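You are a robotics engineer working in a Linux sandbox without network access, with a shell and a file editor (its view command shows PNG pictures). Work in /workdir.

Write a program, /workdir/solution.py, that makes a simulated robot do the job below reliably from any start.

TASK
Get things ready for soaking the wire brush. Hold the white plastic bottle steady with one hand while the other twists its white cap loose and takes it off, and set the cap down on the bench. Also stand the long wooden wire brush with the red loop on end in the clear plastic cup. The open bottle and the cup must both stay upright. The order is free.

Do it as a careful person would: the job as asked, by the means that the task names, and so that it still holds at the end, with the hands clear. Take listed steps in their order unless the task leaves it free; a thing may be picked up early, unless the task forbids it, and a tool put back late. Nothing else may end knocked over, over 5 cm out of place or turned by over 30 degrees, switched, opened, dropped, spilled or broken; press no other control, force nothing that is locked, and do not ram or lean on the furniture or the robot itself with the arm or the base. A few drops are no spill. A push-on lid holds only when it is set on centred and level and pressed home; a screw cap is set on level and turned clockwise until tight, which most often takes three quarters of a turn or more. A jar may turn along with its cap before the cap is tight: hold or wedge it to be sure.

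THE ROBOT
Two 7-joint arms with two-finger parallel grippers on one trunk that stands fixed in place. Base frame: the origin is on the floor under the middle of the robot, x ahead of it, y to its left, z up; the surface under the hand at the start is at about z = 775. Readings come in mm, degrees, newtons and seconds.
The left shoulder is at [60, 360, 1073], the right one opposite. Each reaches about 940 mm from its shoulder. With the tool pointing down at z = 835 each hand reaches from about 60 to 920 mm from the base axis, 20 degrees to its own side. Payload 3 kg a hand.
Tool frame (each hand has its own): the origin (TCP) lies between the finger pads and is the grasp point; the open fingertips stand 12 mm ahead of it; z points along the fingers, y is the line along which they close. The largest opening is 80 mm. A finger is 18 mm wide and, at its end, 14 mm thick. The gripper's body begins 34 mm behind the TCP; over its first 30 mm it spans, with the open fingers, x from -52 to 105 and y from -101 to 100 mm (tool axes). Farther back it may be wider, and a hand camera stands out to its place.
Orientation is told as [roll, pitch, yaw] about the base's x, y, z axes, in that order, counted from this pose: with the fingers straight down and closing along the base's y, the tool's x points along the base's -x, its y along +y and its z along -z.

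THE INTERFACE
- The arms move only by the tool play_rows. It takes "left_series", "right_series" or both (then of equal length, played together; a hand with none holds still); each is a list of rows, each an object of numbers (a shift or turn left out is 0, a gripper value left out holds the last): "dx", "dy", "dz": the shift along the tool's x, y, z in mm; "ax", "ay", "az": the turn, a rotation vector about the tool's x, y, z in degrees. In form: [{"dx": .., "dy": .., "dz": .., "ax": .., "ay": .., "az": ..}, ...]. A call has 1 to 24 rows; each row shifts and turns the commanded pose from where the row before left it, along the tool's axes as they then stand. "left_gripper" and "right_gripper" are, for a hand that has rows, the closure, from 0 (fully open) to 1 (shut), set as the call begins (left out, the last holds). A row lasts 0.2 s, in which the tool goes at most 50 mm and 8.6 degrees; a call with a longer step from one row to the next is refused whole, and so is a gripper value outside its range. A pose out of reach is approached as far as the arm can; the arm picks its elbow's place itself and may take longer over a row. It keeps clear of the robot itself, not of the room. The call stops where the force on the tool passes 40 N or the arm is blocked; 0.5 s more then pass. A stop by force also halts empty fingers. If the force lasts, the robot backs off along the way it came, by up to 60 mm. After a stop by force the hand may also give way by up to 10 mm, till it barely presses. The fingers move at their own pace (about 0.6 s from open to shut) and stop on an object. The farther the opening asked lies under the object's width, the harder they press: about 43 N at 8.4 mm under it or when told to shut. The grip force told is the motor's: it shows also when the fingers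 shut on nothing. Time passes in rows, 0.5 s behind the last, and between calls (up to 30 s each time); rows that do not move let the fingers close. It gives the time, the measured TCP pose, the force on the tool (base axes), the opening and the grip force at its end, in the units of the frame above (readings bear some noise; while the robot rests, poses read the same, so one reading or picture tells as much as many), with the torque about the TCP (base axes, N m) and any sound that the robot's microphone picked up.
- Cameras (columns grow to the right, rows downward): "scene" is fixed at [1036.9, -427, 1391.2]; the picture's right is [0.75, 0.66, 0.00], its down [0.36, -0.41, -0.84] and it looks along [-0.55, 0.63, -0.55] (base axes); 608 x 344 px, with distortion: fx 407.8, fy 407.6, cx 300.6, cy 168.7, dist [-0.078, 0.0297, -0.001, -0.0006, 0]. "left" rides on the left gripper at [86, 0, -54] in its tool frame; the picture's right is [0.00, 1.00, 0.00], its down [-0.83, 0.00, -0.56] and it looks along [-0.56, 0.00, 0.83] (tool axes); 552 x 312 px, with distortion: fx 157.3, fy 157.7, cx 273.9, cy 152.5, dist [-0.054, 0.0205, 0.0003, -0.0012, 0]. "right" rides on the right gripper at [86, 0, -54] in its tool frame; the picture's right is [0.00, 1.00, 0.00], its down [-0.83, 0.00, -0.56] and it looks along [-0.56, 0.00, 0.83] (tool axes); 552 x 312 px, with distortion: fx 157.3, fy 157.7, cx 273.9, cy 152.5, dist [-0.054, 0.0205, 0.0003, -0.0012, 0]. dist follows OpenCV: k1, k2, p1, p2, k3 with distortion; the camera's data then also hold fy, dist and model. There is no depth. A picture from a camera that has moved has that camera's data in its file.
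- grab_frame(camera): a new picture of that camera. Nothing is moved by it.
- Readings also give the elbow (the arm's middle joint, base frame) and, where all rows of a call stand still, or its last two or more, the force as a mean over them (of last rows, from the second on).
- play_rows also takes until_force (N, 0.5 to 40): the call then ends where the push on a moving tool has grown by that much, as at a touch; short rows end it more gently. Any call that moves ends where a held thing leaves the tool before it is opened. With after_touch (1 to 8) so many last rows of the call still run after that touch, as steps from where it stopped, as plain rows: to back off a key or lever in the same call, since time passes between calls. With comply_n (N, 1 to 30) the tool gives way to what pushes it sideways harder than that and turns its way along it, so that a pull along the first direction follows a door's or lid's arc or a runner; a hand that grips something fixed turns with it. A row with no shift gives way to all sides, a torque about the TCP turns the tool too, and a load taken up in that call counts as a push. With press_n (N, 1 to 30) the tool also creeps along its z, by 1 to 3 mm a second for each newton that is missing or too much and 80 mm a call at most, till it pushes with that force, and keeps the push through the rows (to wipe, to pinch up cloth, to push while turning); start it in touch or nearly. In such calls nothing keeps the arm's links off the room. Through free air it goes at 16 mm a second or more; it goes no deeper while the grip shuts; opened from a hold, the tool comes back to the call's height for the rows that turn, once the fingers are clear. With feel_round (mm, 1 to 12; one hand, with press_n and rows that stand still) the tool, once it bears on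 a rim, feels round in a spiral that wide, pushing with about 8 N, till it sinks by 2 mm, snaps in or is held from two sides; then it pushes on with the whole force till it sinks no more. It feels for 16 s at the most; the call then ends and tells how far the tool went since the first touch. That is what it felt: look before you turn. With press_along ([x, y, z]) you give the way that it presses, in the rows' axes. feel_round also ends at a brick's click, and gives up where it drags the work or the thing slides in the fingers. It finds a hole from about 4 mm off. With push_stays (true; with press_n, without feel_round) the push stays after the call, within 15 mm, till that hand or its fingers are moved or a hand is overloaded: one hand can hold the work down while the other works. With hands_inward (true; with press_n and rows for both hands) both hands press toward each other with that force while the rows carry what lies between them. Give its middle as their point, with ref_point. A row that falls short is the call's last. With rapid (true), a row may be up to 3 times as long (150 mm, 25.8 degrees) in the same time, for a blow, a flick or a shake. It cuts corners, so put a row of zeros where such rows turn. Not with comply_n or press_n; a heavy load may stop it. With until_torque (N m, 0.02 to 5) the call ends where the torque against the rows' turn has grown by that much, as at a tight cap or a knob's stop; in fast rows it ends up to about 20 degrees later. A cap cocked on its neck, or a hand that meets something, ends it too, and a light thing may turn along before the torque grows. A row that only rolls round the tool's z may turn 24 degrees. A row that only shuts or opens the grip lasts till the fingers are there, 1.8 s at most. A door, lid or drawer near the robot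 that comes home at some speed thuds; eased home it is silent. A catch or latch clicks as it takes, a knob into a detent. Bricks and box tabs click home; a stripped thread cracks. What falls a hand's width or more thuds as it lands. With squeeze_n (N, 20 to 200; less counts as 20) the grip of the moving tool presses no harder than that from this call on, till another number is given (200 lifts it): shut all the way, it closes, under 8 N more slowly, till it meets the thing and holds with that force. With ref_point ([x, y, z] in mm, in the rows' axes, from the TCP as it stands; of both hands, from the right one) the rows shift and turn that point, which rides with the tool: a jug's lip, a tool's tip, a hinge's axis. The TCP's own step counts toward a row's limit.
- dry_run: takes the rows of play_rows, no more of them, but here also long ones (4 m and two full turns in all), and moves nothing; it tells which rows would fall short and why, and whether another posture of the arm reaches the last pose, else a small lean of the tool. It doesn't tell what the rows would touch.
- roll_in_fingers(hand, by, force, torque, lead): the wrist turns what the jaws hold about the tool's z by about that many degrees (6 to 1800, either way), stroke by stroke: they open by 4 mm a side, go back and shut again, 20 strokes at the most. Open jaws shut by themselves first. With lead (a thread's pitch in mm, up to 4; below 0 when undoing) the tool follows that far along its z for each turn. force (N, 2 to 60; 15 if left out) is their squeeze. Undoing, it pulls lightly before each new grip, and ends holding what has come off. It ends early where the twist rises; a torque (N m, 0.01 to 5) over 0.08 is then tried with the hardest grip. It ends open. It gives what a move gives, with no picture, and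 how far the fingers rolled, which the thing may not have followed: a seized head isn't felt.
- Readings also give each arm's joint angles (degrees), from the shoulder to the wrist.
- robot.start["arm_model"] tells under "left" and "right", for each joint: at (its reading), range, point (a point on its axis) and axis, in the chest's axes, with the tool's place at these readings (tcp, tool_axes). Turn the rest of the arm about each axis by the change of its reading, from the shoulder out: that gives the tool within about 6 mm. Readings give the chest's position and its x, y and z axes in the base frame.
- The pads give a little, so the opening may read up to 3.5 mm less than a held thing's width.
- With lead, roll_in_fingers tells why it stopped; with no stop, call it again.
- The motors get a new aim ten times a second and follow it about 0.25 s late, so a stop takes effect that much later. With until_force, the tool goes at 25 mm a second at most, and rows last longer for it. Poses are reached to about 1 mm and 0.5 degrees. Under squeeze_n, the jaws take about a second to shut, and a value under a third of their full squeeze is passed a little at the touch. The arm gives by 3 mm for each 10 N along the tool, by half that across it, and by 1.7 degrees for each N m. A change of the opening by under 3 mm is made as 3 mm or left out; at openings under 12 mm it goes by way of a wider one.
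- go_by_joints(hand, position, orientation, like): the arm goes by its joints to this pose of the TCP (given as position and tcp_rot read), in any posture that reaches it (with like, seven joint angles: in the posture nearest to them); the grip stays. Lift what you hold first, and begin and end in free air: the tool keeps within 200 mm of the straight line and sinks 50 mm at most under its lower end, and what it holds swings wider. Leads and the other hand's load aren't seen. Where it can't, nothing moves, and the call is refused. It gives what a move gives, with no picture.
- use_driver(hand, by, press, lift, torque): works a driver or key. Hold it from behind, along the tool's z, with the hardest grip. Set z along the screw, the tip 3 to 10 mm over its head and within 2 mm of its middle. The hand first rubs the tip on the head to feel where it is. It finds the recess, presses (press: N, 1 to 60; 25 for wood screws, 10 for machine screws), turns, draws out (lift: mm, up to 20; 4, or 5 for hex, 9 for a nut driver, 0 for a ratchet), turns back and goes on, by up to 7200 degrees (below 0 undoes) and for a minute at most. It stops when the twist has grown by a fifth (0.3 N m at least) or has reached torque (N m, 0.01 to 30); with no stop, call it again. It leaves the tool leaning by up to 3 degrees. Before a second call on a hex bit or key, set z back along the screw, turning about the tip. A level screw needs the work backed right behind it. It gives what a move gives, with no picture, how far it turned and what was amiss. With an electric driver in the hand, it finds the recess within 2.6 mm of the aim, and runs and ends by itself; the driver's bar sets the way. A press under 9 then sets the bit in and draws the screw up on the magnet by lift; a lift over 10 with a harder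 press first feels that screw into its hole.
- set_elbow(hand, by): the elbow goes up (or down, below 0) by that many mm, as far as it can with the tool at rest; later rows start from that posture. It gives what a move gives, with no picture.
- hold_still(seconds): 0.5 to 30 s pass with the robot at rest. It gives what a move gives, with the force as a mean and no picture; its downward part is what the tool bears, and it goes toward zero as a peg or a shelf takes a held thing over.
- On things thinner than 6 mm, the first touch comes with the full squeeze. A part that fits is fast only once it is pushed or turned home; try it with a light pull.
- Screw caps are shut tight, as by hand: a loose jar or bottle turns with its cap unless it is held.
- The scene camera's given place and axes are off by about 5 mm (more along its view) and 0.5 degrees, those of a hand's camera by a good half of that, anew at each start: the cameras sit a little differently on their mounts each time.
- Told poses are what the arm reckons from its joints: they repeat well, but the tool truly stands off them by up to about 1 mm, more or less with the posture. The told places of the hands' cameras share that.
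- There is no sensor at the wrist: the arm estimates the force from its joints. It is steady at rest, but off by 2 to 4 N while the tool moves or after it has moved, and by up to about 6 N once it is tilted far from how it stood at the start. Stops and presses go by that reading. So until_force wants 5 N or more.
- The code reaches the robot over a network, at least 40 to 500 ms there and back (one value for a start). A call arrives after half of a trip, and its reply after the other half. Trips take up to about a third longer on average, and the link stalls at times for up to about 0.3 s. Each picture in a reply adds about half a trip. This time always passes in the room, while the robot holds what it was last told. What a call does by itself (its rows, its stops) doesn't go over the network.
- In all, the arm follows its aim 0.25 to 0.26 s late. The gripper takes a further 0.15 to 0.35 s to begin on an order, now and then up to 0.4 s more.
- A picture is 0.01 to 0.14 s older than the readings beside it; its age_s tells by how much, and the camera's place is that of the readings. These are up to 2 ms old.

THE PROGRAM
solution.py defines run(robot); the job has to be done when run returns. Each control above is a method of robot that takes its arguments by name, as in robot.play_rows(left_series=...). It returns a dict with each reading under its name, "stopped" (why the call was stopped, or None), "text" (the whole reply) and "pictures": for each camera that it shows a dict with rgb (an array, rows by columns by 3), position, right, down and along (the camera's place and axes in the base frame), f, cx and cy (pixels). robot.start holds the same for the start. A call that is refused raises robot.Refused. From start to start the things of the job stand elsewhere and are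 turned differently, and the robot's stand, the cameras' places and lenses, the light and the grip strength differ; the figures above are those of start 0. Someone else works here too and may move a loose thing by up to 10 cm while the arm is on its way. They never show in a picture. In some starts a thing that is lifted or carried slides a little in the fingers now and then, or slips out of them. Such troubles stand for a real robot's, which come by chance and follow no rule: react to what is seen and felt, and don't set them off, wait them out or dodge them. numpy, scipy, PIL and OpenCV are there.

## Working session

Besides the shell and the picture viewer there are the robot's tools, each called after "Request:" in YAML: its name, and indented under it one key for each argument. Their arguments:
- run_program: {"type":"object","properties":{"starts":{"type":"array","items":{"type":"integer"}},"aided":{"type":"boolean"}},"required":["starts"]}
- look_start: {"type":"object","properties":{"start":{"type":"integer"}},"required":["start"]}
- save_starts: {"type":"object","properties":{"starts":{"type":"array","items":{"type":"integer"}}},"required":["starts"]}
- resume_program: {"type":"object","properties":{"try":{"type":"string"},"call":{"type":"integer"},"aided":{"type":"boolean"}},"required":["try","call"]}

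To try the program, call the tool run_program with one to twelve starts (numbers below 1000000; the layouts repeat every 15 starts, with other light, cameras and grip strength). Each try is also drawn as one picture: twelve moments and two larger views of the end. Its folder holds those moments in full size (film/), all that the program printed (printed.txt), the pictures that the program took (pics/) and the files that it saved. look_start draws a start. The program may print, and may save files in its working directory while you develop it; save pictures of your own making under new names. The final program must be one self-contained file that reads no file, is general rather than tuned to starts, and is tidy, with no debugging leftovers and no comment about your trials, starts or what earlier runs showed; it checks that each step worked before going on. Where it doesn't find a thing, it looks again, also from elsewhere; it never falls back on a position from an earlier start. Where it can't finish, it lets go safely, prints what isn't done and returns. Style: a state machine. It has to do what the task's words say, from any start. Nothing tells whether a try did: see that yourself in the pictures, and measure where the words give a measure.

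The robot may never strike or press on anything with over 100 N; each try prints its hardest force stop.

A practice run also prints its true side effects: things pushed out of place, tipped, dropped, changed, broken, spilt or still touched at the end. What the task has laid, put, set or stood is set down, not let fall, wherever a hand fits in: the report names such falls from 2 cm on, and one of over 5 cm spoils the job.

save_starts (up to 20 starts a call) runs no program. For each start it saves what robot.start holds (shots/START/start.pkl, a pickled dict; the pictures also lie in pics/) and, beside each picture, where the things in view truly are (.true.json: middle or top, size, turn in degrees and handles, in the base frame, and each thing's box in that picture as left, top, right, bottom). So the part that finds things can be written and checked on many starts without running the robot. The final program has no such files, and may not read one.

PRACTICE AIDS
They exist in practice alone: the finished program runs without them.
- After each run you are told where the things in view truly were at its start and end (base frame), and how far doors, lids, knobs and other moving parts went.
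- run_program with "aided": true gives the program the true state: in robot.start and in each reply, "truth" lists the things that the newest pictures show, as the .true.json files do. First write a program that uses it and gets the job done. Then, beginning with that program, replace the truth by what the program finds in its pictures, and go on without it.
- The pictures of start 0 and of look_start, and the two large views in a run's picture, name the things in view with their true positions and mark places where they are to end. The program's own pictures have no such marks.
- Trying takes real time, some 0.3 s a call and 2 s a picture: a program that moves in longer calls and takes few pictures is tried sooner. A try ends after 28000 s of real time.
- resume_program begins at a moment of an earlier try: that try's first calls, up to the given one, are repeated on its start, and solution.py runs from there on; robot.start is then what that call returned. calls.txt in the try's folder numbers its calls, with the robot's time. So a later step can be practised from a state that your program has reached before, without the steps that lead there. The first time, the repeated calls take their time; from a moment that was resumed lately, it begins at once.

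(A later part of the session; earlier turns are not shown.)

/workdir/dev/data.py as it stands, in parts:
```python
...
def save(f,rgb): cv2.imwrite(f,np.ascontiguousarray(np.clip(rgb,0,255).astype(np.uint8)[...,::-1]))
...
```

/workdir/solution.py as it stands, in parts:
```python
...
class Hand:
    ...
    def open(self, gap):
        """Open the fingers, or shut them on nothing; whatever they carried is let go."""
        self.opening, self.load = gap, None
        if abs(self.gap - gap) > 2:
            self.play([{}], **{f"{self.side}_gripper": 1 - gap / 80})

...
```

Request:
run_program:
  starts: [400,401,402,403,404,405,406,407,408,409,410,411]

```text
start 400: the program ran to its end; ended at 470 s after 291 calls; force stops 0; side effects: none; picture: runs/045_start400/film.png
truly, at the start (base frame, mm): isopropyl bottle middle [603.0, -7.0, 854.0], turned -111.0 degrees; brass brush middle [753.0, 4.0, 786.0], turned 0.0 degrees; rinse cup middle [837.0, -40.0, 830.0], turned -109.0 degrees; filament dryer lid middle [620.0, -340.0, 888.0], turned to -0.0 degrees (shut 0.0, open 100.0); isopropyl bottle cap middle [603.0, -7.0, 928.0], turned -111.0 degrees; filament dryer plug middle [440.0, -240.0, 830.0], turned -6.0 degrees; filament dryer middle [635.0, -340.0, 808.0], turned 90.0 degrees; grey filament spool middle [522.0, 214.0, 808.0], turned -10.0 degrees; filament dryer start button middle [768.0, -242.0, 819.0], slid to -0.0 (shut 0.0, open 4.0); filament dryer heat dial middle [773.0, -375.0, 824.0], turned to 0.0 degrees (shut 0.0, open 120.0); filament dryer cord middle [440.0, -387.0, 790.0]; silver filament spool middle [530.0, 416.0, 808.0], turned -57.0 degrees; spent desiccant canister middle [840.0, -200.0, 801.0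], turned 70.0 degrees; red filament spool middle [723.0, 226.0, 808.0], turned -12.0 degrees; filament dryer power switch middle [780.0, -434.0, 822.0], turned to -0.0 degrees (shut 0.0, open 44.0)
truly, at the end (base frame, mm): isopropyl bottle middle [602.0, -9.0, 854.0], turned -112.0 degrees; brass brush middle [820.0, -28.0, 878.0], turned -130.0 degrees; rinse cup middle [837.0, -40.0, 830.0], turned -109.0 degrees; filament dryer lid middle [620.0, -340.0, 888.0], turned to -0.0 degrees (shut 0.0, open 100.0); silver filament spool middle [530.0, 416.0, 808.0], turned -57.0 degrees; filament dryer cord middle [440.0, -387.0, 790.0]; empty spool middle [550.0, -634.0, 836.0], turned 10.0 degrees; white filament spool middle [525.0, 617.0, 808.0], turned -92.0 degrees; filament dryer plug middle [440.0, -240.0, 830.0], turned -6.0 degrees; winder take up turntable middle [550.0, -634.0, 800.0], turned to -0.0 degrees (shut 0.0, open 360.0)
truly, parts that move: filament dryer lid turns from 0 (shut) to 100 (open) degrees: -0 at the start, -0 to -0 on the way, -0 at the end; filament dryer start button slides from 0 (shut) to 4 (open) mm: -0 at the start, -0 to -0 on the way, -0 at the end; filament dryer heat dial turns from 0 (shut) to 120 (open) degrees: 0 at the start, 0 to 0 on the way, 0 at the end; filament dryer power switch turns from 0 (shut) to 44 (open) degrees: -0 at the start, -0 to -0 on the way, -0 at the end; winder take up turntable turns from 0 (shut) to 360 (open) degrees: -0 at the start, -0 to -0 on the way, -0 at the end; flush cutters handle turns from 0 (shut) to 19 (open) degrees: -0 at the start, -0 to -0 on the way, -0 at the end; flush cutters handle turns from 0 (shut) to 19 (open) degrees: -0 at the start, -0 to -0 on the way, -0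 at the end; flush cutters handle turns from 0 (shut) to 19 (open) degrees: -0 at the start, -0 to -0 on the way, -0 at the end
Done.

start 401: the program ran to its end; ended at 620 s after 330 calls; force stops 0; side effects: none; picture: runs/045_start401/film.png
truly, at the start (base frame, mm): isopropyl bottle middle [581.0, -125.0, 854.0], turned 171.0 degrees; brass brush middle [595.0, 54.0, 786.0], turned 92.0 degrees; rinse cup middle [715.0, -54.0, 830.0], turned 136.0 degrees; isopropyl bottle cap middle [581.0, -125.0, 928.0], turned 171.0 degrees; filament dryer plug middle [490.0, -240.0, 830.0], turned -6.0 degrees; filament dryer lid middle [670.0, -340.0, 888.0], turned to -0.0 degrees (shut 0.0, open 100.0); filament dryer cord middle [490.0, -387.0, 790.0]; grey filament spool middle [572.0, 214.0, 808.0], turned -10.0 degrees; filament dryer middle [685.0, -340.0, 808.0], turned 90.0 degrees; silver filament spool middle [580.0, 416.0, 808.0], turned -57.0 degrees
truly, at the end (base frame, mm): isopropyl bottle middle [581.0, -125.0, 854.0], turned 171.0 degrees; brass brush middle [721.0, -73.0, 878.0], turned -14.0 degrees; rinse cup middle [715.0, -54.0, 830.0], turned 136.0 degrees; filament dryer cord middle [490.0, -387.0, 790.0]; silver filament spool middle [580.0, 416.0, 808.0], turned -57.0 degrees; filament dryer lid middle [670.0, -340.0, 888.0], turned to -0.0 degrees (shut 0.0, open 100.0); empty spool middle [600.0, -634.0, 836.0], turned 10.0 degrees; filament dryer plug middle [490.0, -240.0, 830.0], turned -6.0 degrees; white filament spool middle [575.0, 617.0, 808.0], turned -92.0 degrees
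truly, parts that move: filament dryer lid turns from 0 (shut) to 100 (open) degrees: -0 at the start, -0 to -0 on the way, -0 at the end; flush cutters handle turns from 0 (shut) to 19 (open) degrees: -0 at the start, -0 to -0 on the way, -0 at the end; flush cutters handle turns from 0 (shut) to 19 (open) degrees: -0 at the start, -0 to -0 on the way, -0 at the end; flush cutters handle turns from 0 (shut) to 19 (open) degrees: -0 at the start, -0 to -0 on the way, -0 at the end; filament dryer start button slides from 0 (shut) to 4 (open) mm: -0 at the start, -0 to -0 on the way, -0 at the end; filament dryer heat dial turns from 0 (shut) to 120 (open) degrees: 0 at the start, 0 to 0 on the way, 0 at the end; filament dryer power switch turns from 0 (shut) to 44 (open) degrees: -0 at the start, -0 to -0 on the way, -0 at the end
PUSH_BRUSH: the brush isn't seen as it lay
Done.

start 402: the program ran to its end; ended at 515 s after 297 calls; force stops 0; side effects: none; picture: runs/045_start402/film.png
truly, at the start (base frame, mm): isopropyl bottle middle [523.0, 19.0, 854.0], turned 51.0 degrees; brass brush middle [846.0, -54.0, 786.0], turned 80.0 degrees; rinse cup middle [642.0, 40.0, 830.0], turned 63.0 degrees; filament dryer lid middle [620.0, -290.0, 888.0], turned to -0.0 degrees (shut 0.0, open 100.0); isopropyl bottle cap middle [523.0, 19.0, 928.0], turned 51.0 degrees; filament dryer middle [635.0, -290.0, 808.0], turned 90.0 degrees; filament dryer start button middle [768.0, -192.0, 819.0], slid to -0.0 (shut 0.0, open 4.0); filament dryer plug middle [440.0, -190.0, 830.0], turned -6.0 degrees; filament dryer heat dial middle [773.0, -325.0, 824.0], turned to 0.0 degrees (shut 0.0, open 120.0); filament dryer power switch middle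 [780.0, -384.0, 822.0], turned to -0.0 degrees (shut 0.0, open 44.0); spent desiccant canister middle [840.0, -150.0, 801.0], turned 70.0 degrees; filament dryer cord middle [440.0, -337.0, 790.0]; grey filament spool middle [522.0, 264.0, 808.0], turned -10.0 degrees; spent desiccant canister middle [890.0, -150.0, 801.0], turned 70.0 degrees; red filament spool middle [723.0, 276.0, 808.0], turned -12.0 degrees; silver filament spool middle [530.0, 466.0, 808.0], turned -57.0 degrees
truly, at the end (base frame, mm): isopropyl bottle middle [522.0, 18.0, 854.0], turned 51.0 degrees; brass brush middle [627.0, 55.0, 878.0], turned -142.0 degrees; rinse cup middle [642.0, 40.0, 830.0], turned 63.0 degrees; empty spool middle [550.0, -584.0, 836.0], turned 10.0 degrees; silver filament spool middle [530.0, 466.0, 808.0], turned -57.0 degrees; filament dryer lid middle [620.0, -290.0, 888.0], turned to -0.0 degrees (shut 0.0, open 100.0); filament dryer cord middle [440.0, -337.0, 790.0]; winder take up turntable middle [550.0, -584.0, 800.0], turned to -0.0 degrees (shut 0.0, open 360.0); white filament spool middle [525.0, 667.0, 808.0], turned -92.0 degrees; grey filament spool middle [522.0, 264.0, 808.0], turned -10.0 degrees
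truly, parts that move: filament dryer lid turns from 0 (shut) to 100 (open) degrees: -0 at the start, -0 to -0 on the way, -0 at the end; filament dryer start button slides from 0 (shut) to 4 (open) mm: -0 at the start, -0 to -0 on the way, -0 at the end; filament dryer heat dial turns from 0 (shut) to 120 (open) degrees: 0 at the start, 0 to 0 on the way, 0 at the end; filament dryer power switch turns from 0 (shut) to 44 (open) degrees: -0 at the start, -0 to -0 on the way, -0 at the end; winder take up turntable turns from 0 (shut) to 360 (open) degrees: -0 at the start, -0 to -0 on the way, -0 at the end; flush cutters handle turns from 0 (shut) to 19 (open) degrees: -0 at the start, -0 to -0 on the way, -0 at the end; flush cutters handle turns from 0 (shut) to 19 (open) degrees: -0 at the start, -0 to -0 on the way, -0 at the end; flush cutters handle turns from 0 (shut) to 19 (open) degrees: -0 at the start, -0 to -0 on the way, -0 at the end
TAKE_BRUSH: the right hand was stopped in row 7 (right hand): the held thing left the tool; the commanded pose is now the measured one
Done.

start 403: the program ran to its end; ended at 353 s after 239 calls; force stops 0; side effects: none; picture: runs/045_start403/film.png
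truly, at the start (base frame, mm): isopropyl bottle middle [595.0, 76.0, 854.0], turned 10.0 degrees; brass brush middle [803.0, 54.0, 786.0], turned 0.0 degrees; rinse cup middle [707.0, -27.0, 830.0], turned -29.0 degrees; filament dryer lid middle [670.0, -290.0, 888.0], turned to -0.0 degrees (shut 0.0, open 100.0); filament dryer plug middle [490.0, -190.0, 830.0], turned -6.0 degrees; filament dryer middle [685.0, -290.0, 808.0], turned 90.0 degrees; isopropyl bottle cap middle [595.0, 76.0, 928.0], turned 10.0 degrees; filament dryer cord middle [490.0, -337.0, 790.0]; filament dryer start button middle [818.0, -192.0, 819.0], slid to -0.0 (shut 0.0, open 4.0); grey filament spool middle [572.0, 264.0, 808.0], turned -10.0 degrees; silver filament spool middle [580.0, 466.0, 808.0], turned -57.0 degrees; red filament spool middle [773.0, 276.0, 808.0], turned -12.0 degrees; orange filament spool middle [783.0, 477.0, 808.0], turned -71.0 degrees
truly, at the end (base frame, mm): isopropyl bottle middle [595.0, 77.0, 854.0], turned 10.0 degrees; brass brush middle [712.0, -49.0, 881.0], turned 7.0 degrees; rinse cup middle [707.0, -27.0, 830.0], turned -29.0 degrees; empty spool middle [600.0, -584.0, 836.0], turned 10.0 degrees; silver filament spool middle [580.0, 466.0, 808.0], turned -57.0 degrees; filament dryer cord middle [490.0, -337.0, 790.0]; filament dryer lid middle [670.0, -290.0, 888.0], turned to -0.0 degrees (shut 0.0, open 100.0); winder take up turntable middle [600.0, -584.0, 800.0], turned to -0.0 degrees (shut 0.0, open 360.0)
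truly, parts that move: filament dryer lid turns from 0 (shut) to 100 (open) degrees: -0 at the start, -0 to -0 on the way, -0 at the end; filament dryer start button slides from 0 (shut) to 4 (open) mm: -0 at the start, -0 to -0 on the way, -0 at the end; winder take up turntable turns from 0 (shut) to 360 (open) degrees: -0 at the start, -0 to -0 on the way, -0 at the end; flush cutters handle turns from 0 (shut) to 19 (open) degrees: -0 at the start, -0 to -0 on the way, -0 at the end; flush cutters handle turns from 0 (shut) to 19 (open) degrees: -0 at the start, -0 to -0 on the way, -0 at the end; flush cutters handle turns from 0 (shut) to 19 (open) degrees: -0 at the start, -0 to -0 on the way, -0 at the end; filament dryer heat dial turns from 0 (shut) to 120 (open) degrees: 0 at the start, 0 to 0 on the way, 0 at the end; filament dryer power switch turns from 0 (shut) to 44 (open) degrees: -0 at the start, -0 to -0 on the way, -0 at the end
Done.

start 404: the program ran to its end; ended at 439 s after 266 calls; force stops 0; side effects: none; picture: runs/045_start404/film.png
truly, at the start (base frame, mm): isopropyl bottle middle [411.0, 81.0, 854.0], turned -62.0 degrees; brass brush middle [845.0, -1.0, 786.0], turned -71.0 degrees; rinse cup middle [470.0, -91.0, 830.0], turned -2.0 degrees; isopropyl bottle cap middle [411.0, 81.0, 928.0], turned -62.0 degrees; grey filament spool middle [472.0, 264.0, 808.0], turned -10.0 degrees; filament dryer lid middle [570.0, -290.0, 888.0], turned to -0.0 degrees (shut 0.0, open 100.0); silver filament spool middle [480.0, 466.0, 808.0], turned -57.0 degrees; red filament spool middle [673.0, 276.0, 808.0], turned -12.0 degrees; filament dryer plug middle [390.0, -190.0, 830.0], turned -6.0 degrees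; filament dryer middle [585.0, -290.0, 808.0], turned 90.0 degrees; filament dryer cord middle [390.0, -337.0, 790.0]; orange filament spool middle [683.0, 477.0, 808.0], turned -71.0 degrees; filament dryer start button middle [718.0, -192.0, 819.0], slid to -0.0 (shut 0.0, open 4.0); filament dryer heat dial middle [723.0, -325.0, 824.0], turned to 0.0 degrees (shut 0.0, open 120.0); filament dryer power switch middle [730.0, -384.0, 822.0], turned to -0.0 degrees (shut 0.0, open 44.0)
truly, at the end (base frame, mm): isopropyl bottle middle [410.0, 82.0, 854.0], turned -66.0 degrees; brass brush middle [461.0, -109.0, 877.0], turned -34.0 degrees; rinse cup middle [470.0, -91.0, 830.0], turned -2.0 degrees; empty spool middle [500.0, -584.0, 836.0], turned 10.0 degrees; silver filament spool middle [480.0, 466.0, 808.0], turned -57.0 degrees; filament dryer lid middle [570.0, -290.0, 888.0], turned to -0.0 degrees (shut 0.0, open 100.0); winder take up turntable middle [500.0, -584.0, 800.0], turned to -0.0 degrees (shut 0.0, open 360.0); filament dryer cord middle [390.0, -337.0, 790.0]; white filament spool middle [475.0, 667.0, 808.0], turned -92.0 degrees; grey filament spool middle [472.0, 264.0, 808.0], turned -10.0 degrees
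truly, parts that move: filament dryer lid turns from 0 (shut) to 100 (open) degrees: -0 at the start, -0 to -0 on the way, -0 at the end; filament dryer start button slides from 0 (shut) to 4 (open) mm: -0 at the start, -0 to -0 on the way, -0 at the end; filament dryer heat dial turns from 0 (shut) to 120 (open) degrees: 0 at the start, 0 to 0 on the way, 0 at the end; filament dryer power switch turns from 0 (shut) to 44 (open) degrees: -0 at the start, -0 to -0 on the way, -0 at the end; winder take up turntable turns from 0 (shut) to 360 (open) degrees: -0 at the start, -0 to -0 on the way, -0 at the end; flush cutters handle turns from 0 (shut) to 19 (open) degrees: -0 at the start, -0 to -0 on the way, -0 at the end; flush cutters handle turns from 0 (shut) to 19 (open) degrees: -0 at the start, -0 to -0 on the way, -0 at the end; flush cutters handle turns from 0 (shut) to 19 (open) degrees: -0 at the start, -0 to -0 on the way, -0 at the end
DRAG_BRUSH: the brush isn't seen as it lay
Done.

start 405: the program ran to its end; ended at 433 s after 285 calls; force stops 0; side effects: none; picture: runs/045_start405/film.png
truly, at the start (base frame, mm): isopropyl bottle middle [530.0, 115.0, 854.0], turned 54.0 degrees; brass brush middle [803.0, 104.0, 786.0], turned 0.0 degrees; rinse cup middle [698.0, -48.0, 830.0], turned -15.0 degrees; isopropyl bottle cap middle [530.0, 115.0, 928.0], turned 54.0 degrees; filament dryer lid middle [670.0, -240.0, 888.0], turned to -0.0 degrees (shut 0.0, open 100.0); filament dryer plug middle [490.0, -140.0, 830.0], turned -6.0 degrees; grey filament spool middle [572.0, 314.0, 808.0], turned -10.0 degrees; filament dryer middle [685.0, -240.0, 808.0], turned 90.0 degrees; filament dryer cord middle [490.0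, -287.0, 790.0]; silver filament spool middle [580.0, 516.0, 808.0], turned -57.0 degrees; filament dryer start button middle [818.0, -142.0, 819.0], slid to -0.0 (shut 0.0, open 4.0); red filament spool middle [773.0, 326.0, 808.0], turned -12.0 degrees
truly, at the end (base frame, mm): isopropyl bottle middle [529.0, 116.0, 854.0], turned 54.0 degrees; brass brush middle [679.0, -26.0, 879.0], turned 31.0 degrees; rinse cup middle [698.0, -48.0, 830.0], turned -15.0 degrees; empty spool middle [600.0, -534.0, 836.0], turned 10.0 degrees; silver filament spool middle [580.0, 516.0, 808.0], turned -57.0 degrees; winder take up turntable middle [600.0, -534.0, 800.0], turned to -0.0 degrees (shut 0.0, open 360.0); grey filament spool middle [572.0, 314.0, 808.0], turned -10.0 degrees; filament dryer cord middle [490.0, -287.0, 790.0]
truly, parts that move: filament dryer lid turns from 0 (shut) to 100 (open) degrees: -0 at the start, -0 to -0 on the way, -0 at the end; filament dryer start button slides from 0 (shut) to 4 (open) mm: -0 at the start, -0 to -0 on the way, -0 at the end; winder take up turntable turns from 0 (shut) to 360 (open) degrees: -0 at the start, -0 to -0 on the way, -0 at the end; flush cutters handle turns from 0 (shut) to 19 (open) degrees: -0 at the start, -0 to -0 on the way, -0 at the end; flush cutters handle turns from 0 (shut) to 19 (open) degrees: -0 at the start, -0 to -0 on the way, -0 at the end; flush cutters handle turns from 0 (shut) to 19 (open) degrees: -0 at the start, -0 to -0 on the way, -0 at the end; filament dryer heat dial turns from 0 (shut) to 120 (open) degrees: 0 at the start, 0 to 0 on the way, 0 at the end; filament dryer power switch turns from 0 (shut) to 44 (open) degrees: -0 at the start, -0 to -0 on the way, -0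 at the end
TAKE_BRUSH: the brush isn't seen as it lay
Done.

start 406: the program ran to its end; ended at 412 s after 260 calls; force stops 0; side effects: none; picture: runs/045_start406/film.png
truly, at the start (base frame, mm): isopropyl bottle middle [376.0, -45.0, 854.0], turned -63.0 degrees; brass brush middle [845.0, 7.0, 786.0], turned -79.0 degrees; rinse cup middle [538.0, 32.0, 830.0], turned 26.0 degrees; filament dryer lid middle [520.0, -240.0, 888.0], turned to -0.0 degrees (shut 0.0, open 100.0); filament dryer middle [535.0, -240.0, 808.0], turned 90.0 degrees; filament dryer heat dial middle [673.0, -275.0, 824.0], turned to 0.0 degrees (shut 0.0, open 120.0); filament dryer power switch middle [680.0, -334.0, 822.0], turned to -0.0 degrees (shut 0.0, open 44.0); isopropyl bottle cap middle [376.0, -45.0, 928.0], turned -63.0 degrees; filament dryer start button middle [668.0, -142.0, 819.0], slid to -0.0 (shut 0.0, open 4.0); empty spool middle [450.0, -534.0, 836.0], turned 10.0 degrees; filament dryer cord middle [340.0, -287.0, 790.0]; filament dryer plug middle [340.0, -140.0, 830.0], turned -6.0 degrees; winder take up turntable middle [450.0, -534.0, 800.0], turned to -0.0 degrees (shut 0.0, open 360.0); untrimmed phone stand middle [770.0, -320.0, 815.0], turned 90.0 degrees; red filament spool middle [623.0, 326.0, 808.0], turned -12.0 degrees; purple filament spool middle [735.0, -505.0, 808.0], turned 0.0 degrees
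truly, at the end (base frame, mm): isopropyl bottle middle [375.0, -45.0, 854.0], turned -64.0 degrees; brass brush middle [533.0, 58.0, 873.0], turned 18.0 degrees; rinse cup middle [538.0, 32.0, 830.0], turned 26.0 degrees; empty spool middle [450.0, -534.0, 836.0], turned 10.0 degrees; silver filament spool middle [430.0, 516.0, 808.0], turned -57.0 degrees; winder take up turntable middle [450.0, -534.0, 800.0], turned to -0.0 degrees (shut 0.0, open 360.0); filament dryer lid middle [520.0, -240.0, 888.0], turned to -0.0 degrees (shut 0.0, open 100.0); spool winder crank middle [633.0, -650.0, 894.0], turned to -0.0 degrees (shut 0.0, open 360.0); grey filament spool middle [422.0, 314.0, 808.0], turned -10.0 degrees; filament dryer cord middle [340.0, -287.0, 790.0]; orange filament spool middle [633.0, 527.0, 808.0], turned -71.0 degrees; white filament spool middle [425.0, 717.0, 808.0], turned -92.0 degrees
truly, parts that move: filament dryer lid turns from 0 (shut) to 100 (open) degrees: -0 at the start, -0 to -0 on the way, -0 at the end; filament dryer heat dial turns from 0 (shut) to 120 (open) degrees: 0 at the start, 0 to 0 on the way, 0 at the end; filament dryer power switch turns from 0 (shut) to 44 (open) degrees: -0 at the start, -0 to -0 on the way, -0 at the end; filament dryer start button slides from 0 (shut) to 4 (open) mm: -0 at the start, -0 to -0 on the way, -0 at the end; winder take up turntable turns from 0 (shut) to 360 (open) degrees: -0 at the start, -0 to -0 on the way, -0 at the end; spool winder crank turns from 0 (shut) to 360 (open) degrees: -0 at the start, -0 to -0 on the way, -0 at the end; flush cutters handle turns from 0 (shut) to 19 (open) degrees: -0 at the start, -0 to -0 on the way, -0 at the end; flush cutters handle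 turns from 0 (shut) to 19 (open) degrees: -0 at the start, -0 to -0 on the way, -0 at the end
PUSH_BRUSH: the brush isn't seen as it lay
Done.

start 407: the program ran to its end; ended at 493 s after 294 calls; force stops 0; side effects: none; picture: runs/045_start407/film.png
truly, at the start (base frame, mm): isopropyl bottle middle [557.0, -117.0, 854.0], turned -131.0 degrees; brass brush middle [847.0, -133.0, 786.0], turned -88.0 degrees; rinse cup middle [618.0, 29.0, 830.0], turned -61.0 degrees; grey filament spool middle [522.0, 214.0, 808.0], turned -10.0 degrees; isopropyl bottle cap middle [557.0, -117.0, 928.0], turned -131.0 degrees; filament dryer lid middle [620.0, -340.0, 888.0], turned to -0.0 degrees (shut 0.0, open 100.0); filament dryer plug middle [440.0, -240.0, 830.0], turned -6.0 degrees; red filament spool middle [723.0, 226.0, 808.0], turned -12.0 degrees; silver filament spool middle [530.0, 416.0, 808.0], turned -57.0 degrees; filament dryer cord middle [440.0, -387.0, 790.0]; filament dryer middle [635.0, -340.0, 808.0], turned 90.0 degrees
truly, at the end (base frame, mm): isopropyl bottle middle [539.0, -89.0, 854.0], turned -130.0 degrees; brass brush middle [612.0, 54.0, 874.0], turned 28.0 degrees; rinse cup middle [619.0, 28.0, 830.0], turned -59.0 degrees; filament dryer lid middle [620.0, -340.0, 888.0], turned to -0.0 degrees (shut 0.0, open 100.0); silver filament spool middle [530.0, 416.0, 808.0], turned -57.0 degrees; filament dryer cord middle [440.0, -387.0, 790.0]; empty spool middle [550.0, -634.0, 836.0], turned 10.0 degrees; white filament spool middle [525.0, 617.0, 808.0], turned -92.0 degrees; filament dryer plug middle [440.0, -240.0, 830.0], turned -6.0 degrees; winder take up turntable middle [550.0, -634.0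, 800.0], turned to -0.0 degrees (shut 0.0, open 360.0)
truly, parts that move: filament dryer lid turns from 0 (shut) to 100 (open) degrees: -0 at the start, -0 to -0 on the way, -0 at the end; winder take up turntable turns from 0 (shut) to 360 (open) degrees: -0 at the start, -0 to -0 on the way, -0 at the end; flush cutters handle turns from 0 (shut) to 19 (open) degrees: -0 at the start, -0 to -0 on the way, -0 at the end; flush cutters handle turns from 0 (shut) to 19 (open) degrees: -0 at the start, -0 to -0 on the way, -0 at the end; filament dryer start button slides from 0 (shut) to 4 (open) mm: -0 at the start, -0 to -0 on the way, -0 at the end; filament dryer heat dial turns from 0 (shut) to 120 (open) degrees: 0 at the start, 0 to 0 on the way, 0 at the end; flush cutters handle turns from 0 (shut) to 19 (open) degrees: -0 at the start, -0 to -0 on the way, -0 at the end; filament dryer power switch turns from 0 (shut) to 44 (open) degrees: -0 at the start, -0 to -0 on the way, -0 at the end
STAND_BRUSH: the right hand was stopped in row 2 (right hand): the held thing left the tool; the commanded pose is now the measured one
Done.

start 408: the program ran to its end; ended at 360 s after 221 calls; force stops 0; side effects: none; picture: runs/045_start408/film.png
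truly, at the start (base frame, mm): isopropyl bottle middle [638.0, 74.0, 854.0], turned -86.0 degrees; brass brush middle [883.0, -49.0, 786.0], turned -102.0 degrees; rinse cup middle [705.0, -78.0, 830.0], turned 153.0 degrees; isopropyl bottle cap middle [638.0, 74.0, 928.0], turned -86.0 degrees; filament dryer plug middle [490.0, -190.0, 830.0], turned -6.0 degrees; filament dryer lid middle [670.0, -290.0, 888.0], turned to -0.0 degrees (shut 0.0, open 100.0); grey filament spool middle [572.0, 264.0, 808.0], turned -10.0 degrees; filament dryer cord middle [490.0, -337.0, 790.0]; filament dryer middle [685.0, -290.0, 808.0], turned 90.0 degrees; red filament spool middle [773.0, 276.0, 808.0], turned -12.0 degrees; silver filament spool middle [580.0, 466.0, 808.0], turned -57.0 degrees; filament dryer start button middle [818.0, -192.0, 819.0], slid to -0.0 (shut 0.0, open 4.0)
truly, at the end (base frame, mm): isopropyl bottle middle [638.0, 73.0, 854.0], turned -86.0 degrees; brass brush middle [724.0, -81.0, 877.0], turned 76.0 degrees; rinse cup middle [705.0, -78.0, 830.0], turned 154.0 degrees; empty spool middle [600.0, -584.0, 836.0], turned 10.0 degrees; silver filament spool middle [580.0, 466.0, 808.0], turned -57.0 degrees; filament dryer cord middle [490.0, -337.0, 790.0]; filament dryer lid middle [670.0, -290.0, 888.0], turned to -0.0 degrees (shut 0.0, open 100.0); winder take up turntable middle [600.0, -584.0, 800.0], turned to -0.0 degrees (shut 0.0, open 360.0)
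truly, parts that move: filament dryer lid turns from 0 (shut) to 100 (open) degrees: -0 at the start, -0 to -0 on the way, -0 at the end; filament dryer start button slides from 0 (shut) to 4 (open) mm: -0 at the start, -0 to -0 on the way, -0 at the end; winder take up turntable turns from 0 (shut) to 360 (open) degrees: -0 at the start, -0 to -0 on the way, -0 at the end; flush cutters handle turns from 0 (shut) to 19 (open) degrees: -0 at the start, -0 to -0 on the way, -0 at the end; flush cutters handle turns from 0 (shut) to 19 (open) degrees: -0 at the start, -0 to -0 on the way, -0 at the end; flush cutters handle turns from 0 (shut) to 19 (open) degrees: -0 at the start, -0 to -0 on the way, -0 at the end; filament dryer heat dial turns from 0 (shut) to 120 (open) degrees: 0 at the start, 0 to 0 on the way, 0 at the end; filament dryer power switch turns from 0 (shut) to 44 (open) degrees: -0 at the start, -0 to -0 on the way, -0 at the end
Done.

start 409: the program ran to its end; ended at 972 s after 533 calls; force stops 0; side effects: none; picture: runs/045_start409/film.png
truly, at the start (base frame, mm): isopropyl bottle middle [652.0, -35.0, 854.0], turned 150.0 degrees; brass brush middle [896.0, 56.0, 786.0], turned -86.0 degrees; rinse cup middle [635.0, 102.0, 830.0], turned -75.0 degrees; filament dryer lid middle [620.0, -240.0, 888.0], turned to -0.0 degrees (shut 0.0, open 100.0); isopropyl bottle cap middle [652.0, -35.0, 928.0], turned 150.0 degrees; filament dryer plug middle [440.0, -140.0, 830.0], turned -6.0 degrees; filament dryer middle [635.0, -240.0, 808.0], turned 90.0 degrees; filament dryer cord middle [440.0, -287.0, 790.0]; grey filament spool middle [522.0, 314.0, 808.0], turned -10.0 degrees; filament dryer heat dial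 middle [773.0, -275.0, 824.0], turned to 0.0 degrees (shut 0.0, open 120.0); filament dryer power switch middle [780.0, -334.0, 822.0], turned to -0.0 degrees (shut 0.0, open 44.0); red filament spool middle [723.0, 326.0, 808.0], turned -12.0 degrees; filament dryer start button middle [768.0, -142.0, 819.0], slid to -0.0 (shut 0.0, open 4.0); empty spool middle [550.0, -534.0, 836.0], turned 10.0 degrees
truly, at the end (base frame, mm): isopropyl bottle middle [652.0, -34.0, 854.0], turned 146.0 degrees; brass brush middle [623.0, 86.0, 878.0], turned -74.0 degrees; rinse cup middle [635.0, 102.0, 830.0], turned -75.0 degrees; empty spool middle [550.0, -534.0, 836.0], turned 10.0 degrees; silver filament spool middle [530.0, 516.0, 808.0], turned -57.0 degrees; winder take up turntable middle [550.0, -534.0, 800.0], turned to -0.0 degrees (shut 0.0, open 360.0); grey filament spool middle [522.0, 314.0, 808.0], turned -10.0 degrees; filament dryer cord middle [440.0, -287.0, 790.0]; filament dryer lid middle [620.0, -240.0, 888.0], turned to -0.0 degrees (shut 0.0, open 100.0)
truly, parts that move: filament dryer lid turns from 0 (shut) to 100 (open) degrees: -0 at the start, -0 to -0 on the way, -0 at the end; filament dryer heat dial turns from 0 (shut) to 120 (open) degrees: 0 at the start, 0 to 0 on the way, 0 at the end; filament dryer power switch turns from 0 (shut) to 44 (open) degrees: -0 at the start, -0 to -0 on the way, -0 at the end; filament dryer start button slides from 0 (shut) to 4 (open) mm: -0 at the start, -0 to -0 on the way, -0 at the end; winder take up turntable turns from 0 (shut) to 360 (open) degrees: -0 at the start, -0 to -0 on the way, -0 at the end; flush cutters handle turns from 0 (shut) to 19 (open) degrees: -0 at the start, -0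 to -0 on the way, -0 at the end; flush cutters handle turns from 0 (shut) to 19 (open) degrees: -0 at the start, -0 to -0 on the way, -0 at the end; flush cutters handle turns from 0 (shut) to 19 (open) degrees: -0 at the start, -0 to -0 on the way, -0 at the end
TAKE_BRUSH: the left hand was stopped in row 8 (left hand): the held thing left the tool; the commanded pose is now the measured one
TAKE_BRUSH: the left hand was stopped in row 8 (left hand): the held thing left the tool; the commanded pose is now the measured one
Done.

start 410: the program ran to its end; ended at 595 s after 355 calls; force stops 0; side effects: none; picture: runs/045_start410/film.png
truly, at the start (base frame, mm): isopropyl bottle middle [410.0, -97.0, 854.0], turned 121.0 degrees; brass brush middle [808.0, -57.0, 786.0], turned -107.0 degrees; rinse cup middle [427.0, 80.0, 830.0], turned 95.0 degrees; filament dryer lid middle [570.0, -290.0, 888.0], turned to -0.0 degrees (shut 0.0, open 100.0); isopropyl bottle cap middle [410.0, -97.0, 928.0], turned 120.0 degrees; grey filament spool middle [472.0, 264.0, 808.0], turned -10.0 degrees; filament dryer plug middle [390.0, -190.0, 830.0], turned -6.0 degrees; filament dryer middle [585.0, -290.0, 808.0], turned 90.0 degrees; red filament spool middle [673.0, 276.0, 808.0], turned -12.0 degrees; filament dryer cord middle [390.0, -337.0, 790.0]; filament dryer heat dial middle [723.0, -325.0, 824.0], turned to 0.0 degrees (shut 0.0, open 120.0); filament dryer start button middle [718.0, -192.0, 819.0], slid to -0.0 (shut 0.0, open 4.0)
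truly, at the end (base frame, mm): isopropyl bottle middle [411.0, -98.0, 854.0], turned 120.0 degrees; brass brush middle [452.0, 91.0, 873.0], turned -54.0 degrees; rinse cup middle [427.0, 80.0, 830.0], turned 94.0 degrees; empty spool middle [500.0, -584.0, 836.0], turned 10.0 degrees; silver filament spool middle [480.0, 466.0, 808.0], turned -57.0 degrees; filament dryer lid middle [570.0, -290.0, 888.0], turned to -0.0 degrees (shut 0.0, open 100.0); winder take up turntable middle [500.0, -584.0, 800.0], turned to -0.0 degrees (shut 0.0, open 360.0); filament dryer cord middle [390.0, -337.0, 790.0]; white filament spool middle [475.0, 667.0, 808.0], turned -92.0 degrees; grey filament spool middle [472.0, 264.0, 808.0], turned -10.0 degrees
truly, parts that move: filament dryer lid turns from 0 (shut) to 100 (open) degrees: -0 at the start, -0 to -0 on the way, -0 at the end; filament dryer heat dial turns from 0 (shut) to 120 (open) degrees: 0 at the start, 0 to 0 on the way, 0 at the end; filament dryer start button slides from 0 (shut) to 4 (open) mm: -0 at the start, -0 to -0 on the way, -0 at the end; winder take up turntable turns from 0 (shut) to 360 (open) degrees: -0 at the start, -0 to -0 on the way, -0 at the end; flush cutters handle turns from 0 (shut) to 19 (open) degrees: -0 at the start, -0 to -0 on the way, -0 at the end; flush cutters handle turns from 0 (shut) to 19 (open) degrees: -0 at the start, -0 to -0 on the way, -0 at the end; filament dryer power switch turns from 0 (shut) to 44 (open) degrees: -0 at the start, -0 to -0 on the way, -0 at the end; flush cutters handle turns from 0 (shut) to 19 (open) degrees: -0 at the start, -0 to -0 on the way, -0 at the end
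TAKE_BRUSH: the brush isn't seen as it lay
Done.

start 411: the program ran to its end; ended at 417 s after 261 calls; force stops 0; side effects: none; picture: runs/045_start411/film.png
truly, at the start (base frame, mm): isopropyl bottle middle [541.0, -86.0, 854.0], turned 89.0 degrees; brass brush middle [531.0, 91.0, 786.0], turned 79.0 degrees; rinse cup middle [713.0, 69.0, 830.0], turned -70.0 degrees; filament dryer lid middle [670.0, -290.0, 888.0], turned to -0.0 degrees (shut 0.0, open 100.0); isopropyl bottle cap middle [541.0, -86.0, 928.0], turned 89.0 degrees; filament dryer plug middle [490.0, -190.0, 830.0], turned -6.0 degrees; filament dryer middle [685.0, -290.0, 808.0], turned 90.0 degrees; filament dryer cord middle [490.0, -337.0, 790.0]; filament dryer heat dial middle [823.0, -325.0, 824.0], turned to 0.0 degrees (shut 0.0, open 120.0); filament dryer power switch middle [830.0, -384.0, 822.0], turned to -0.0 degrees (shut 0.0, open 44.0); filament dryer start button middle [818.0, -192.0, 819.0], slid to -0.0 (shut 0.0, open 4.0); grey filament spool middle [572.0, 264.0, 808.0], turned -10.0 degrees; empty spool middle [600.0, -584.0, 836.0], turned 10.0 degrees; red filament spool middle [773.0, 276.0, 808.0], turned -12.0 degrees; winder take up turntable middle [600.0, -584.0, 800.0], turned to -0.0 degrees (shut 0.0, open 360.0)
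truly, at the end (base frame, mm): isopropyl bottle middle [540.0, -86.0, 854.0], turned 89.0 degrees; brass brush middle [736.0, 86.0, 879.0], turned 22.0 degrees; rinse cup middle [713.0, 69.0, 830.0], turned -70.0 degrees; empty spool middle [600.0, -584.0, 836.0], turned 10.0 degrees; silver filament spool middle [580.0, 466.0, 808.0], turned -57.0 degrees; filament dryer cord middle [490.0, -337.0, 790.0]; filament dryer lid middle [670.0, -290.0, 888.0], turned to -0.0 degrees (shut 0.0, open 100.0); winder take up turntable middle [600.0, -584.0, 800.0], turned to -0.0 degrees (shut 0.0, open 360.0)
truly, parts that move: filament dryer lid turns from 0 (shut) to 100 (open) degrees: -0 at the start, -0 to -0 on the way, -0 at the end; filament dryer heat dial turns from 0 (shut) to 120 (open) degrees: 0 at the start, 0 to 0 on the way, 0 at the end; filament dryer power switch turns from 0 (shut) to 44 (open) degrees: -0 at the start, -0 to -0 on the way, -0 at the end; filament dryer start button slides from 0 (shut) to 4 (open) mm: -0 at the start, -0 to -0 on the way, -0 at the end; winder take up turntable turns from 0 (shut) to 360 (open) degrees: -0 at the start, -0 to -0 on the way, -0 at the end; flush cutters handle turns from 0 (shut) to 19 (open) degrees: -0 at the start, -0 to -0 on the way, -0 at the end; flush cutters handle turns from 0 (shut) to 19 (open) degrees: -0 at the start, -0 to -0 on the way, -0 at the end; flush cutters handle turns from 0 (shut) to 19 (open) degrees: -0 at the start, -0 to -0 on the way, -0 at the end
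PUSH_BRUSH: the brush isn't seen as it lay
Done.
```

```bash
cd /workdir; ls runs/045_start400 runs/045_start400/film; ls runs/045_start400/pics | tail -16; python -c "
from PIL import Image; import glob
print(Image.open('runs/045_start400/film.png').size,[Image.open(f).size for f in sorted(glob.glob('runs/045_start400/film/*.png'))])"; md5sum solution.py runs/045_start400/solution.py
```

```text
runs/045_start400:
calls.txt
film
film.png
pics
printed.txt
solution.py

runs/045_start400/film:
00_0s.png
01_24s.png
02_53s.png
03_82s.png
04_98s.png
05_127s.png
06_153s.png
07_196s.png
08_254s.png
09_325s.png
10_386s.png
11_470s.png
304_left.json
304_left.png
305_right.json
305_right.png
314_left.json
314_left.png
316_left.json
316_left.png
319_left.json
319_left.png
324_right.json
324_right.png
326_right.json
326_right.png
328_right.json
328_right.png
(1280, 1000) [(640, 400), (640, 400), (640, 400), (640, 400), (640, 400), (640, 400), (640, 400), (640, 400), (640, 400), (640, 400), (640, 400), (640, 400)]
3eba558e37d6928feb9a4bea9cf3449b  solution.py
3eba558e37d6928feb9a4bea9cf3449b  runs/045_start400/solution.py
```

View /workdir/runs/045_start407/film.png

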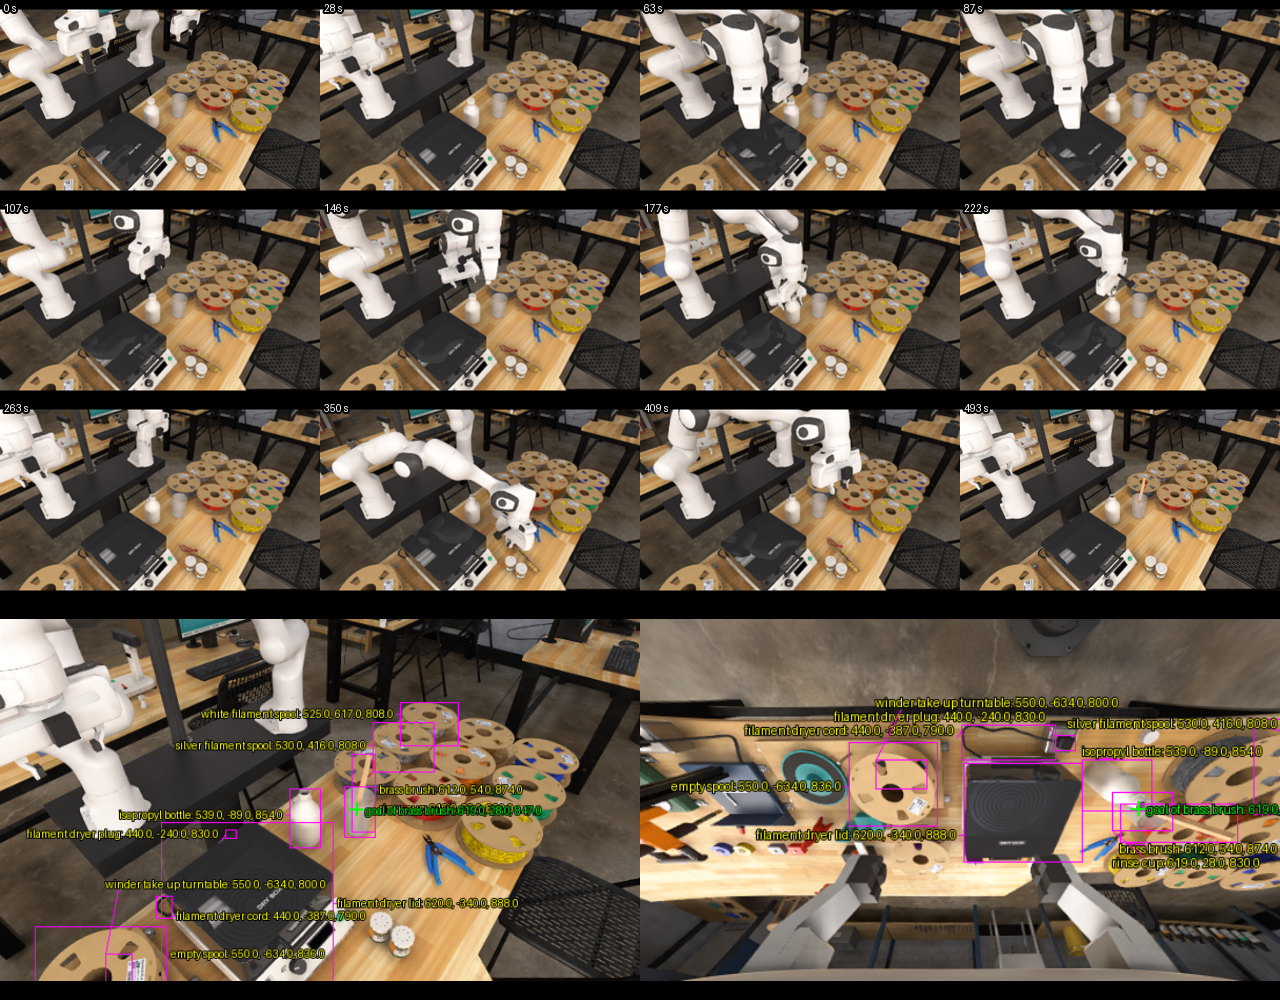

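```bash
cd /workdir; cat > tmp/ends.py <<'E'
import glob,sys,numpy as np,cv2
from PIL import Image
tiles=[]
for run in sorted(glob.glob(sys.argv[1])):
    L=sorted(glob.glob(run+'/pics/*_left.png'))[-2]; R=sorted(glob.glob(run+'/pics/*_right.png'))[-2]
    row=[]
    for f,x0 in ((L,110),(R,220)):
        im=np.array(Image.open(f).convert('RGB'))[10:200,x0:x0+220]; im=cv2.resize(im,None,fx=1.5,fy=1.5,interpolation=cv2.INTER_CUBIC); row.append(im)
    t=np.hstack(row).copy(); cv2.putText(t,run[-3:],(4,20),0,.7,(0,255,0),2); tiles.append(np.pad(t,((2,2),(4,4),(0,0))))
while len(tiles)%3: tiles.append(0*tiles[0])
Image.fromarray(np.vstack([np.hstack(tiles[i:i+3]) for i in range(0,len(tiles),3)])).save('tmp/ends.png')
E
python tmp/ends.py 'runs/045*'; tail -62 runs/045_start407/calls.txt | cut -c1-230 | grep -v grab_frame | head -32
```

```text
232 405.3 s play_rows
233 408.8 s go_by_joints
234 408.9 s dry_run
235 412.8 s play_rows
236 415.8 s play_rows
237 416.8 s play_rows
240 419.1 s play_rows
243 421.5 s play_rows
246 423.8 s play_rows
249 426.5 s play_rows
252 428.7 s play_rows
255 430.9 s play_rows
258 432.8 s play_rows
259 436.2 s play_rows
262 438.2 s play_rows
263 439.0 s play_rows
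264 443.6 s play_rows
265 446.6 s play_rows
266 449.2 s play_rows
268 449.9 s dry_run
269 453.7 s play_rows
270 454.7 s play_rows
271 458.0 s play_rows
272 459.1 s play_rows
273 460.6 s hold_still
274 464.1 s play_rows
275 465.2 s play_rows
276 466.3 s play_rows
277 469.2 s go_by_joints
278 472.6 s play_rows
280 474.7 s play_rows
282 476.9 s play_rows
```

View /workdir/tmp/ends.png

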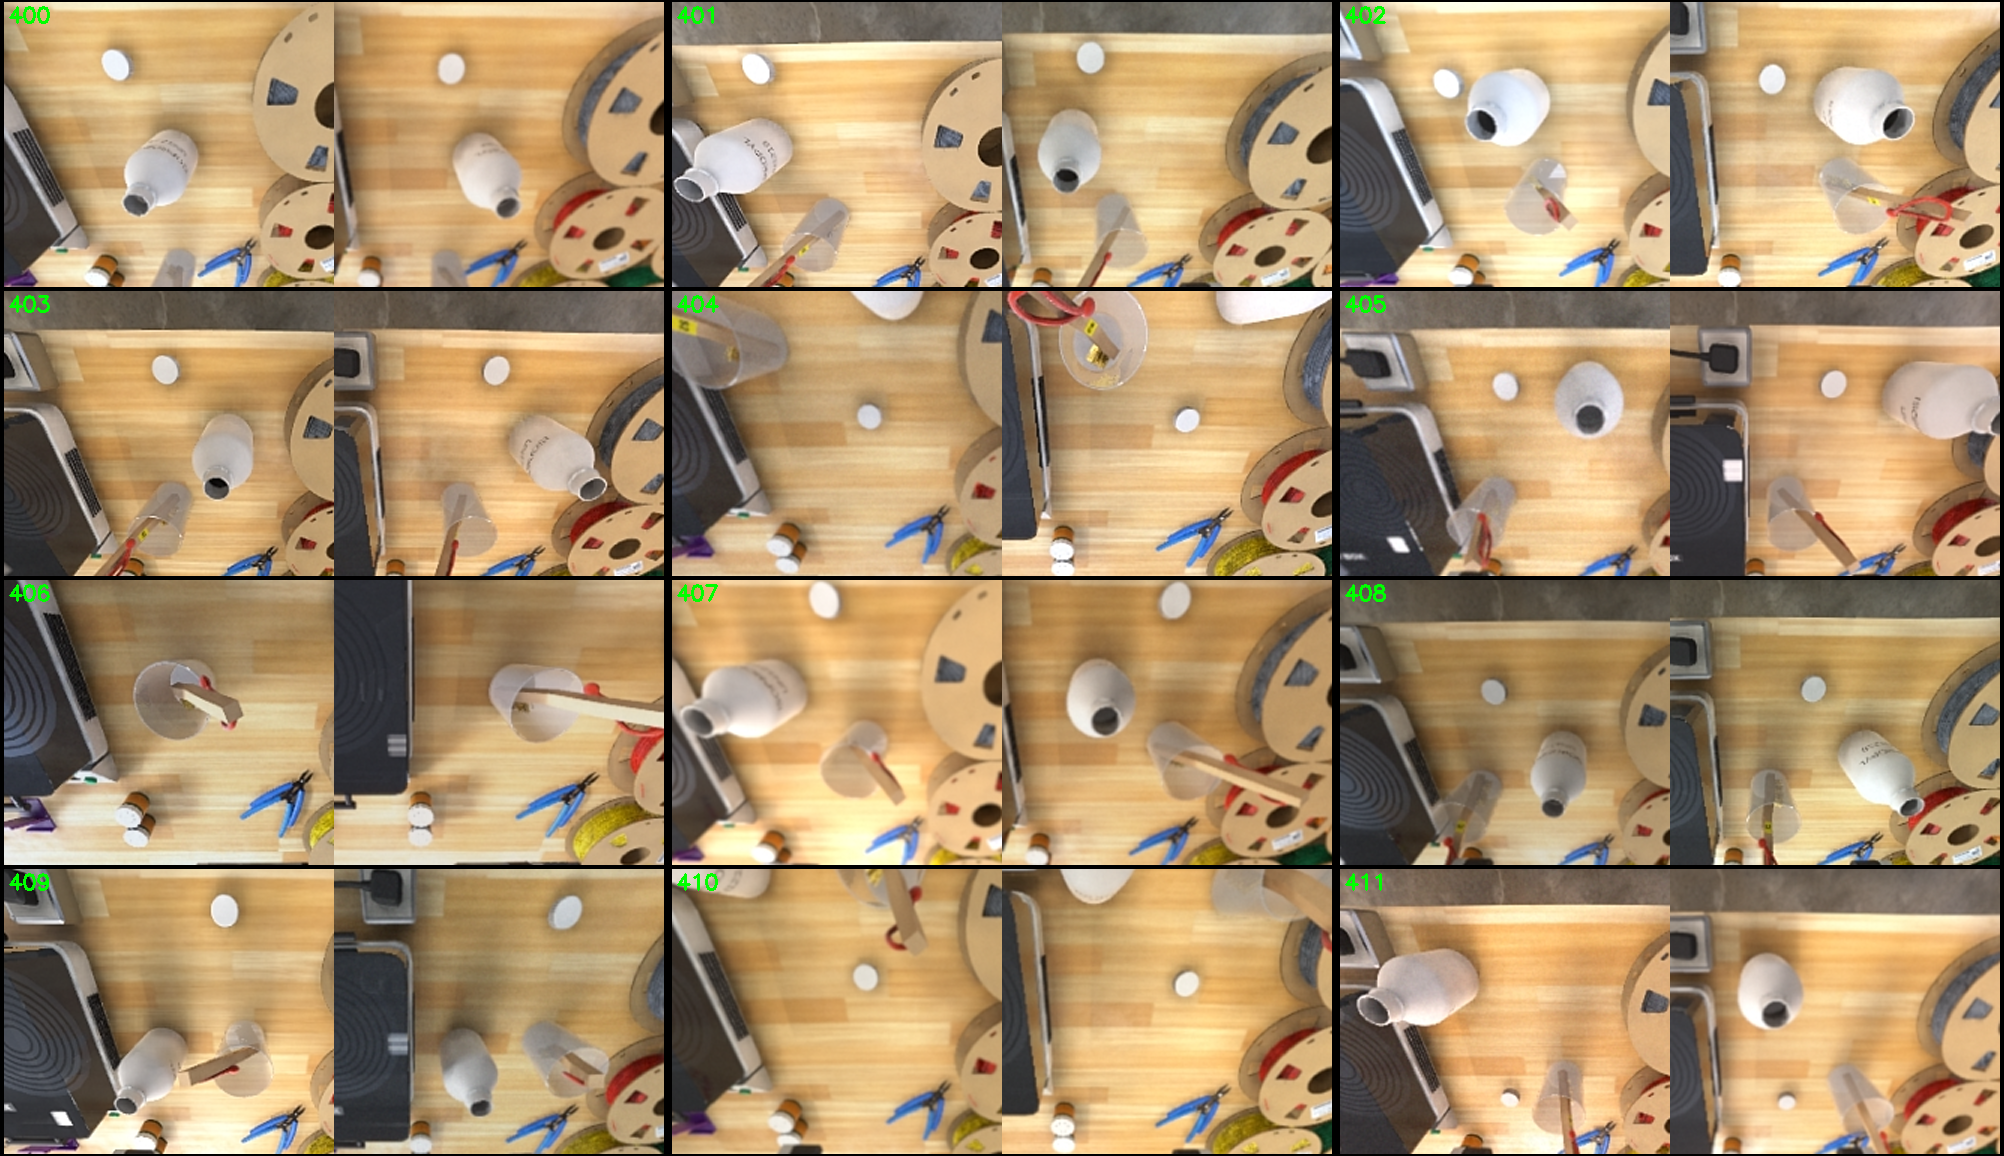

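```bash
cd /workdir; python - <<'E'
import glob,numpy as np,cv2
from PIL import Image
rows=[]
for s in (404,406,410):
    run=f'runs/045_start{s}'
    fs=[sorted(glob.glob(run+f'/pics/*_{h}.png'))[-3] for h in ('left','right')]+[sorted(glob.glob(run+'/film/*.png'))[-1]]
    ims=[np.array(Image.open(f).convert('RGB').resize((552,312))) for f in fs]
    t=np.hstack(ims).copy(); cv2.putText(t,str(s),(4,20),0,.7,(0,255,0),2); rows.append(t)
Image.fromarray(np.vstack(rows)).save('tmp/ends2.png')
E
```

```text
(no output)
```

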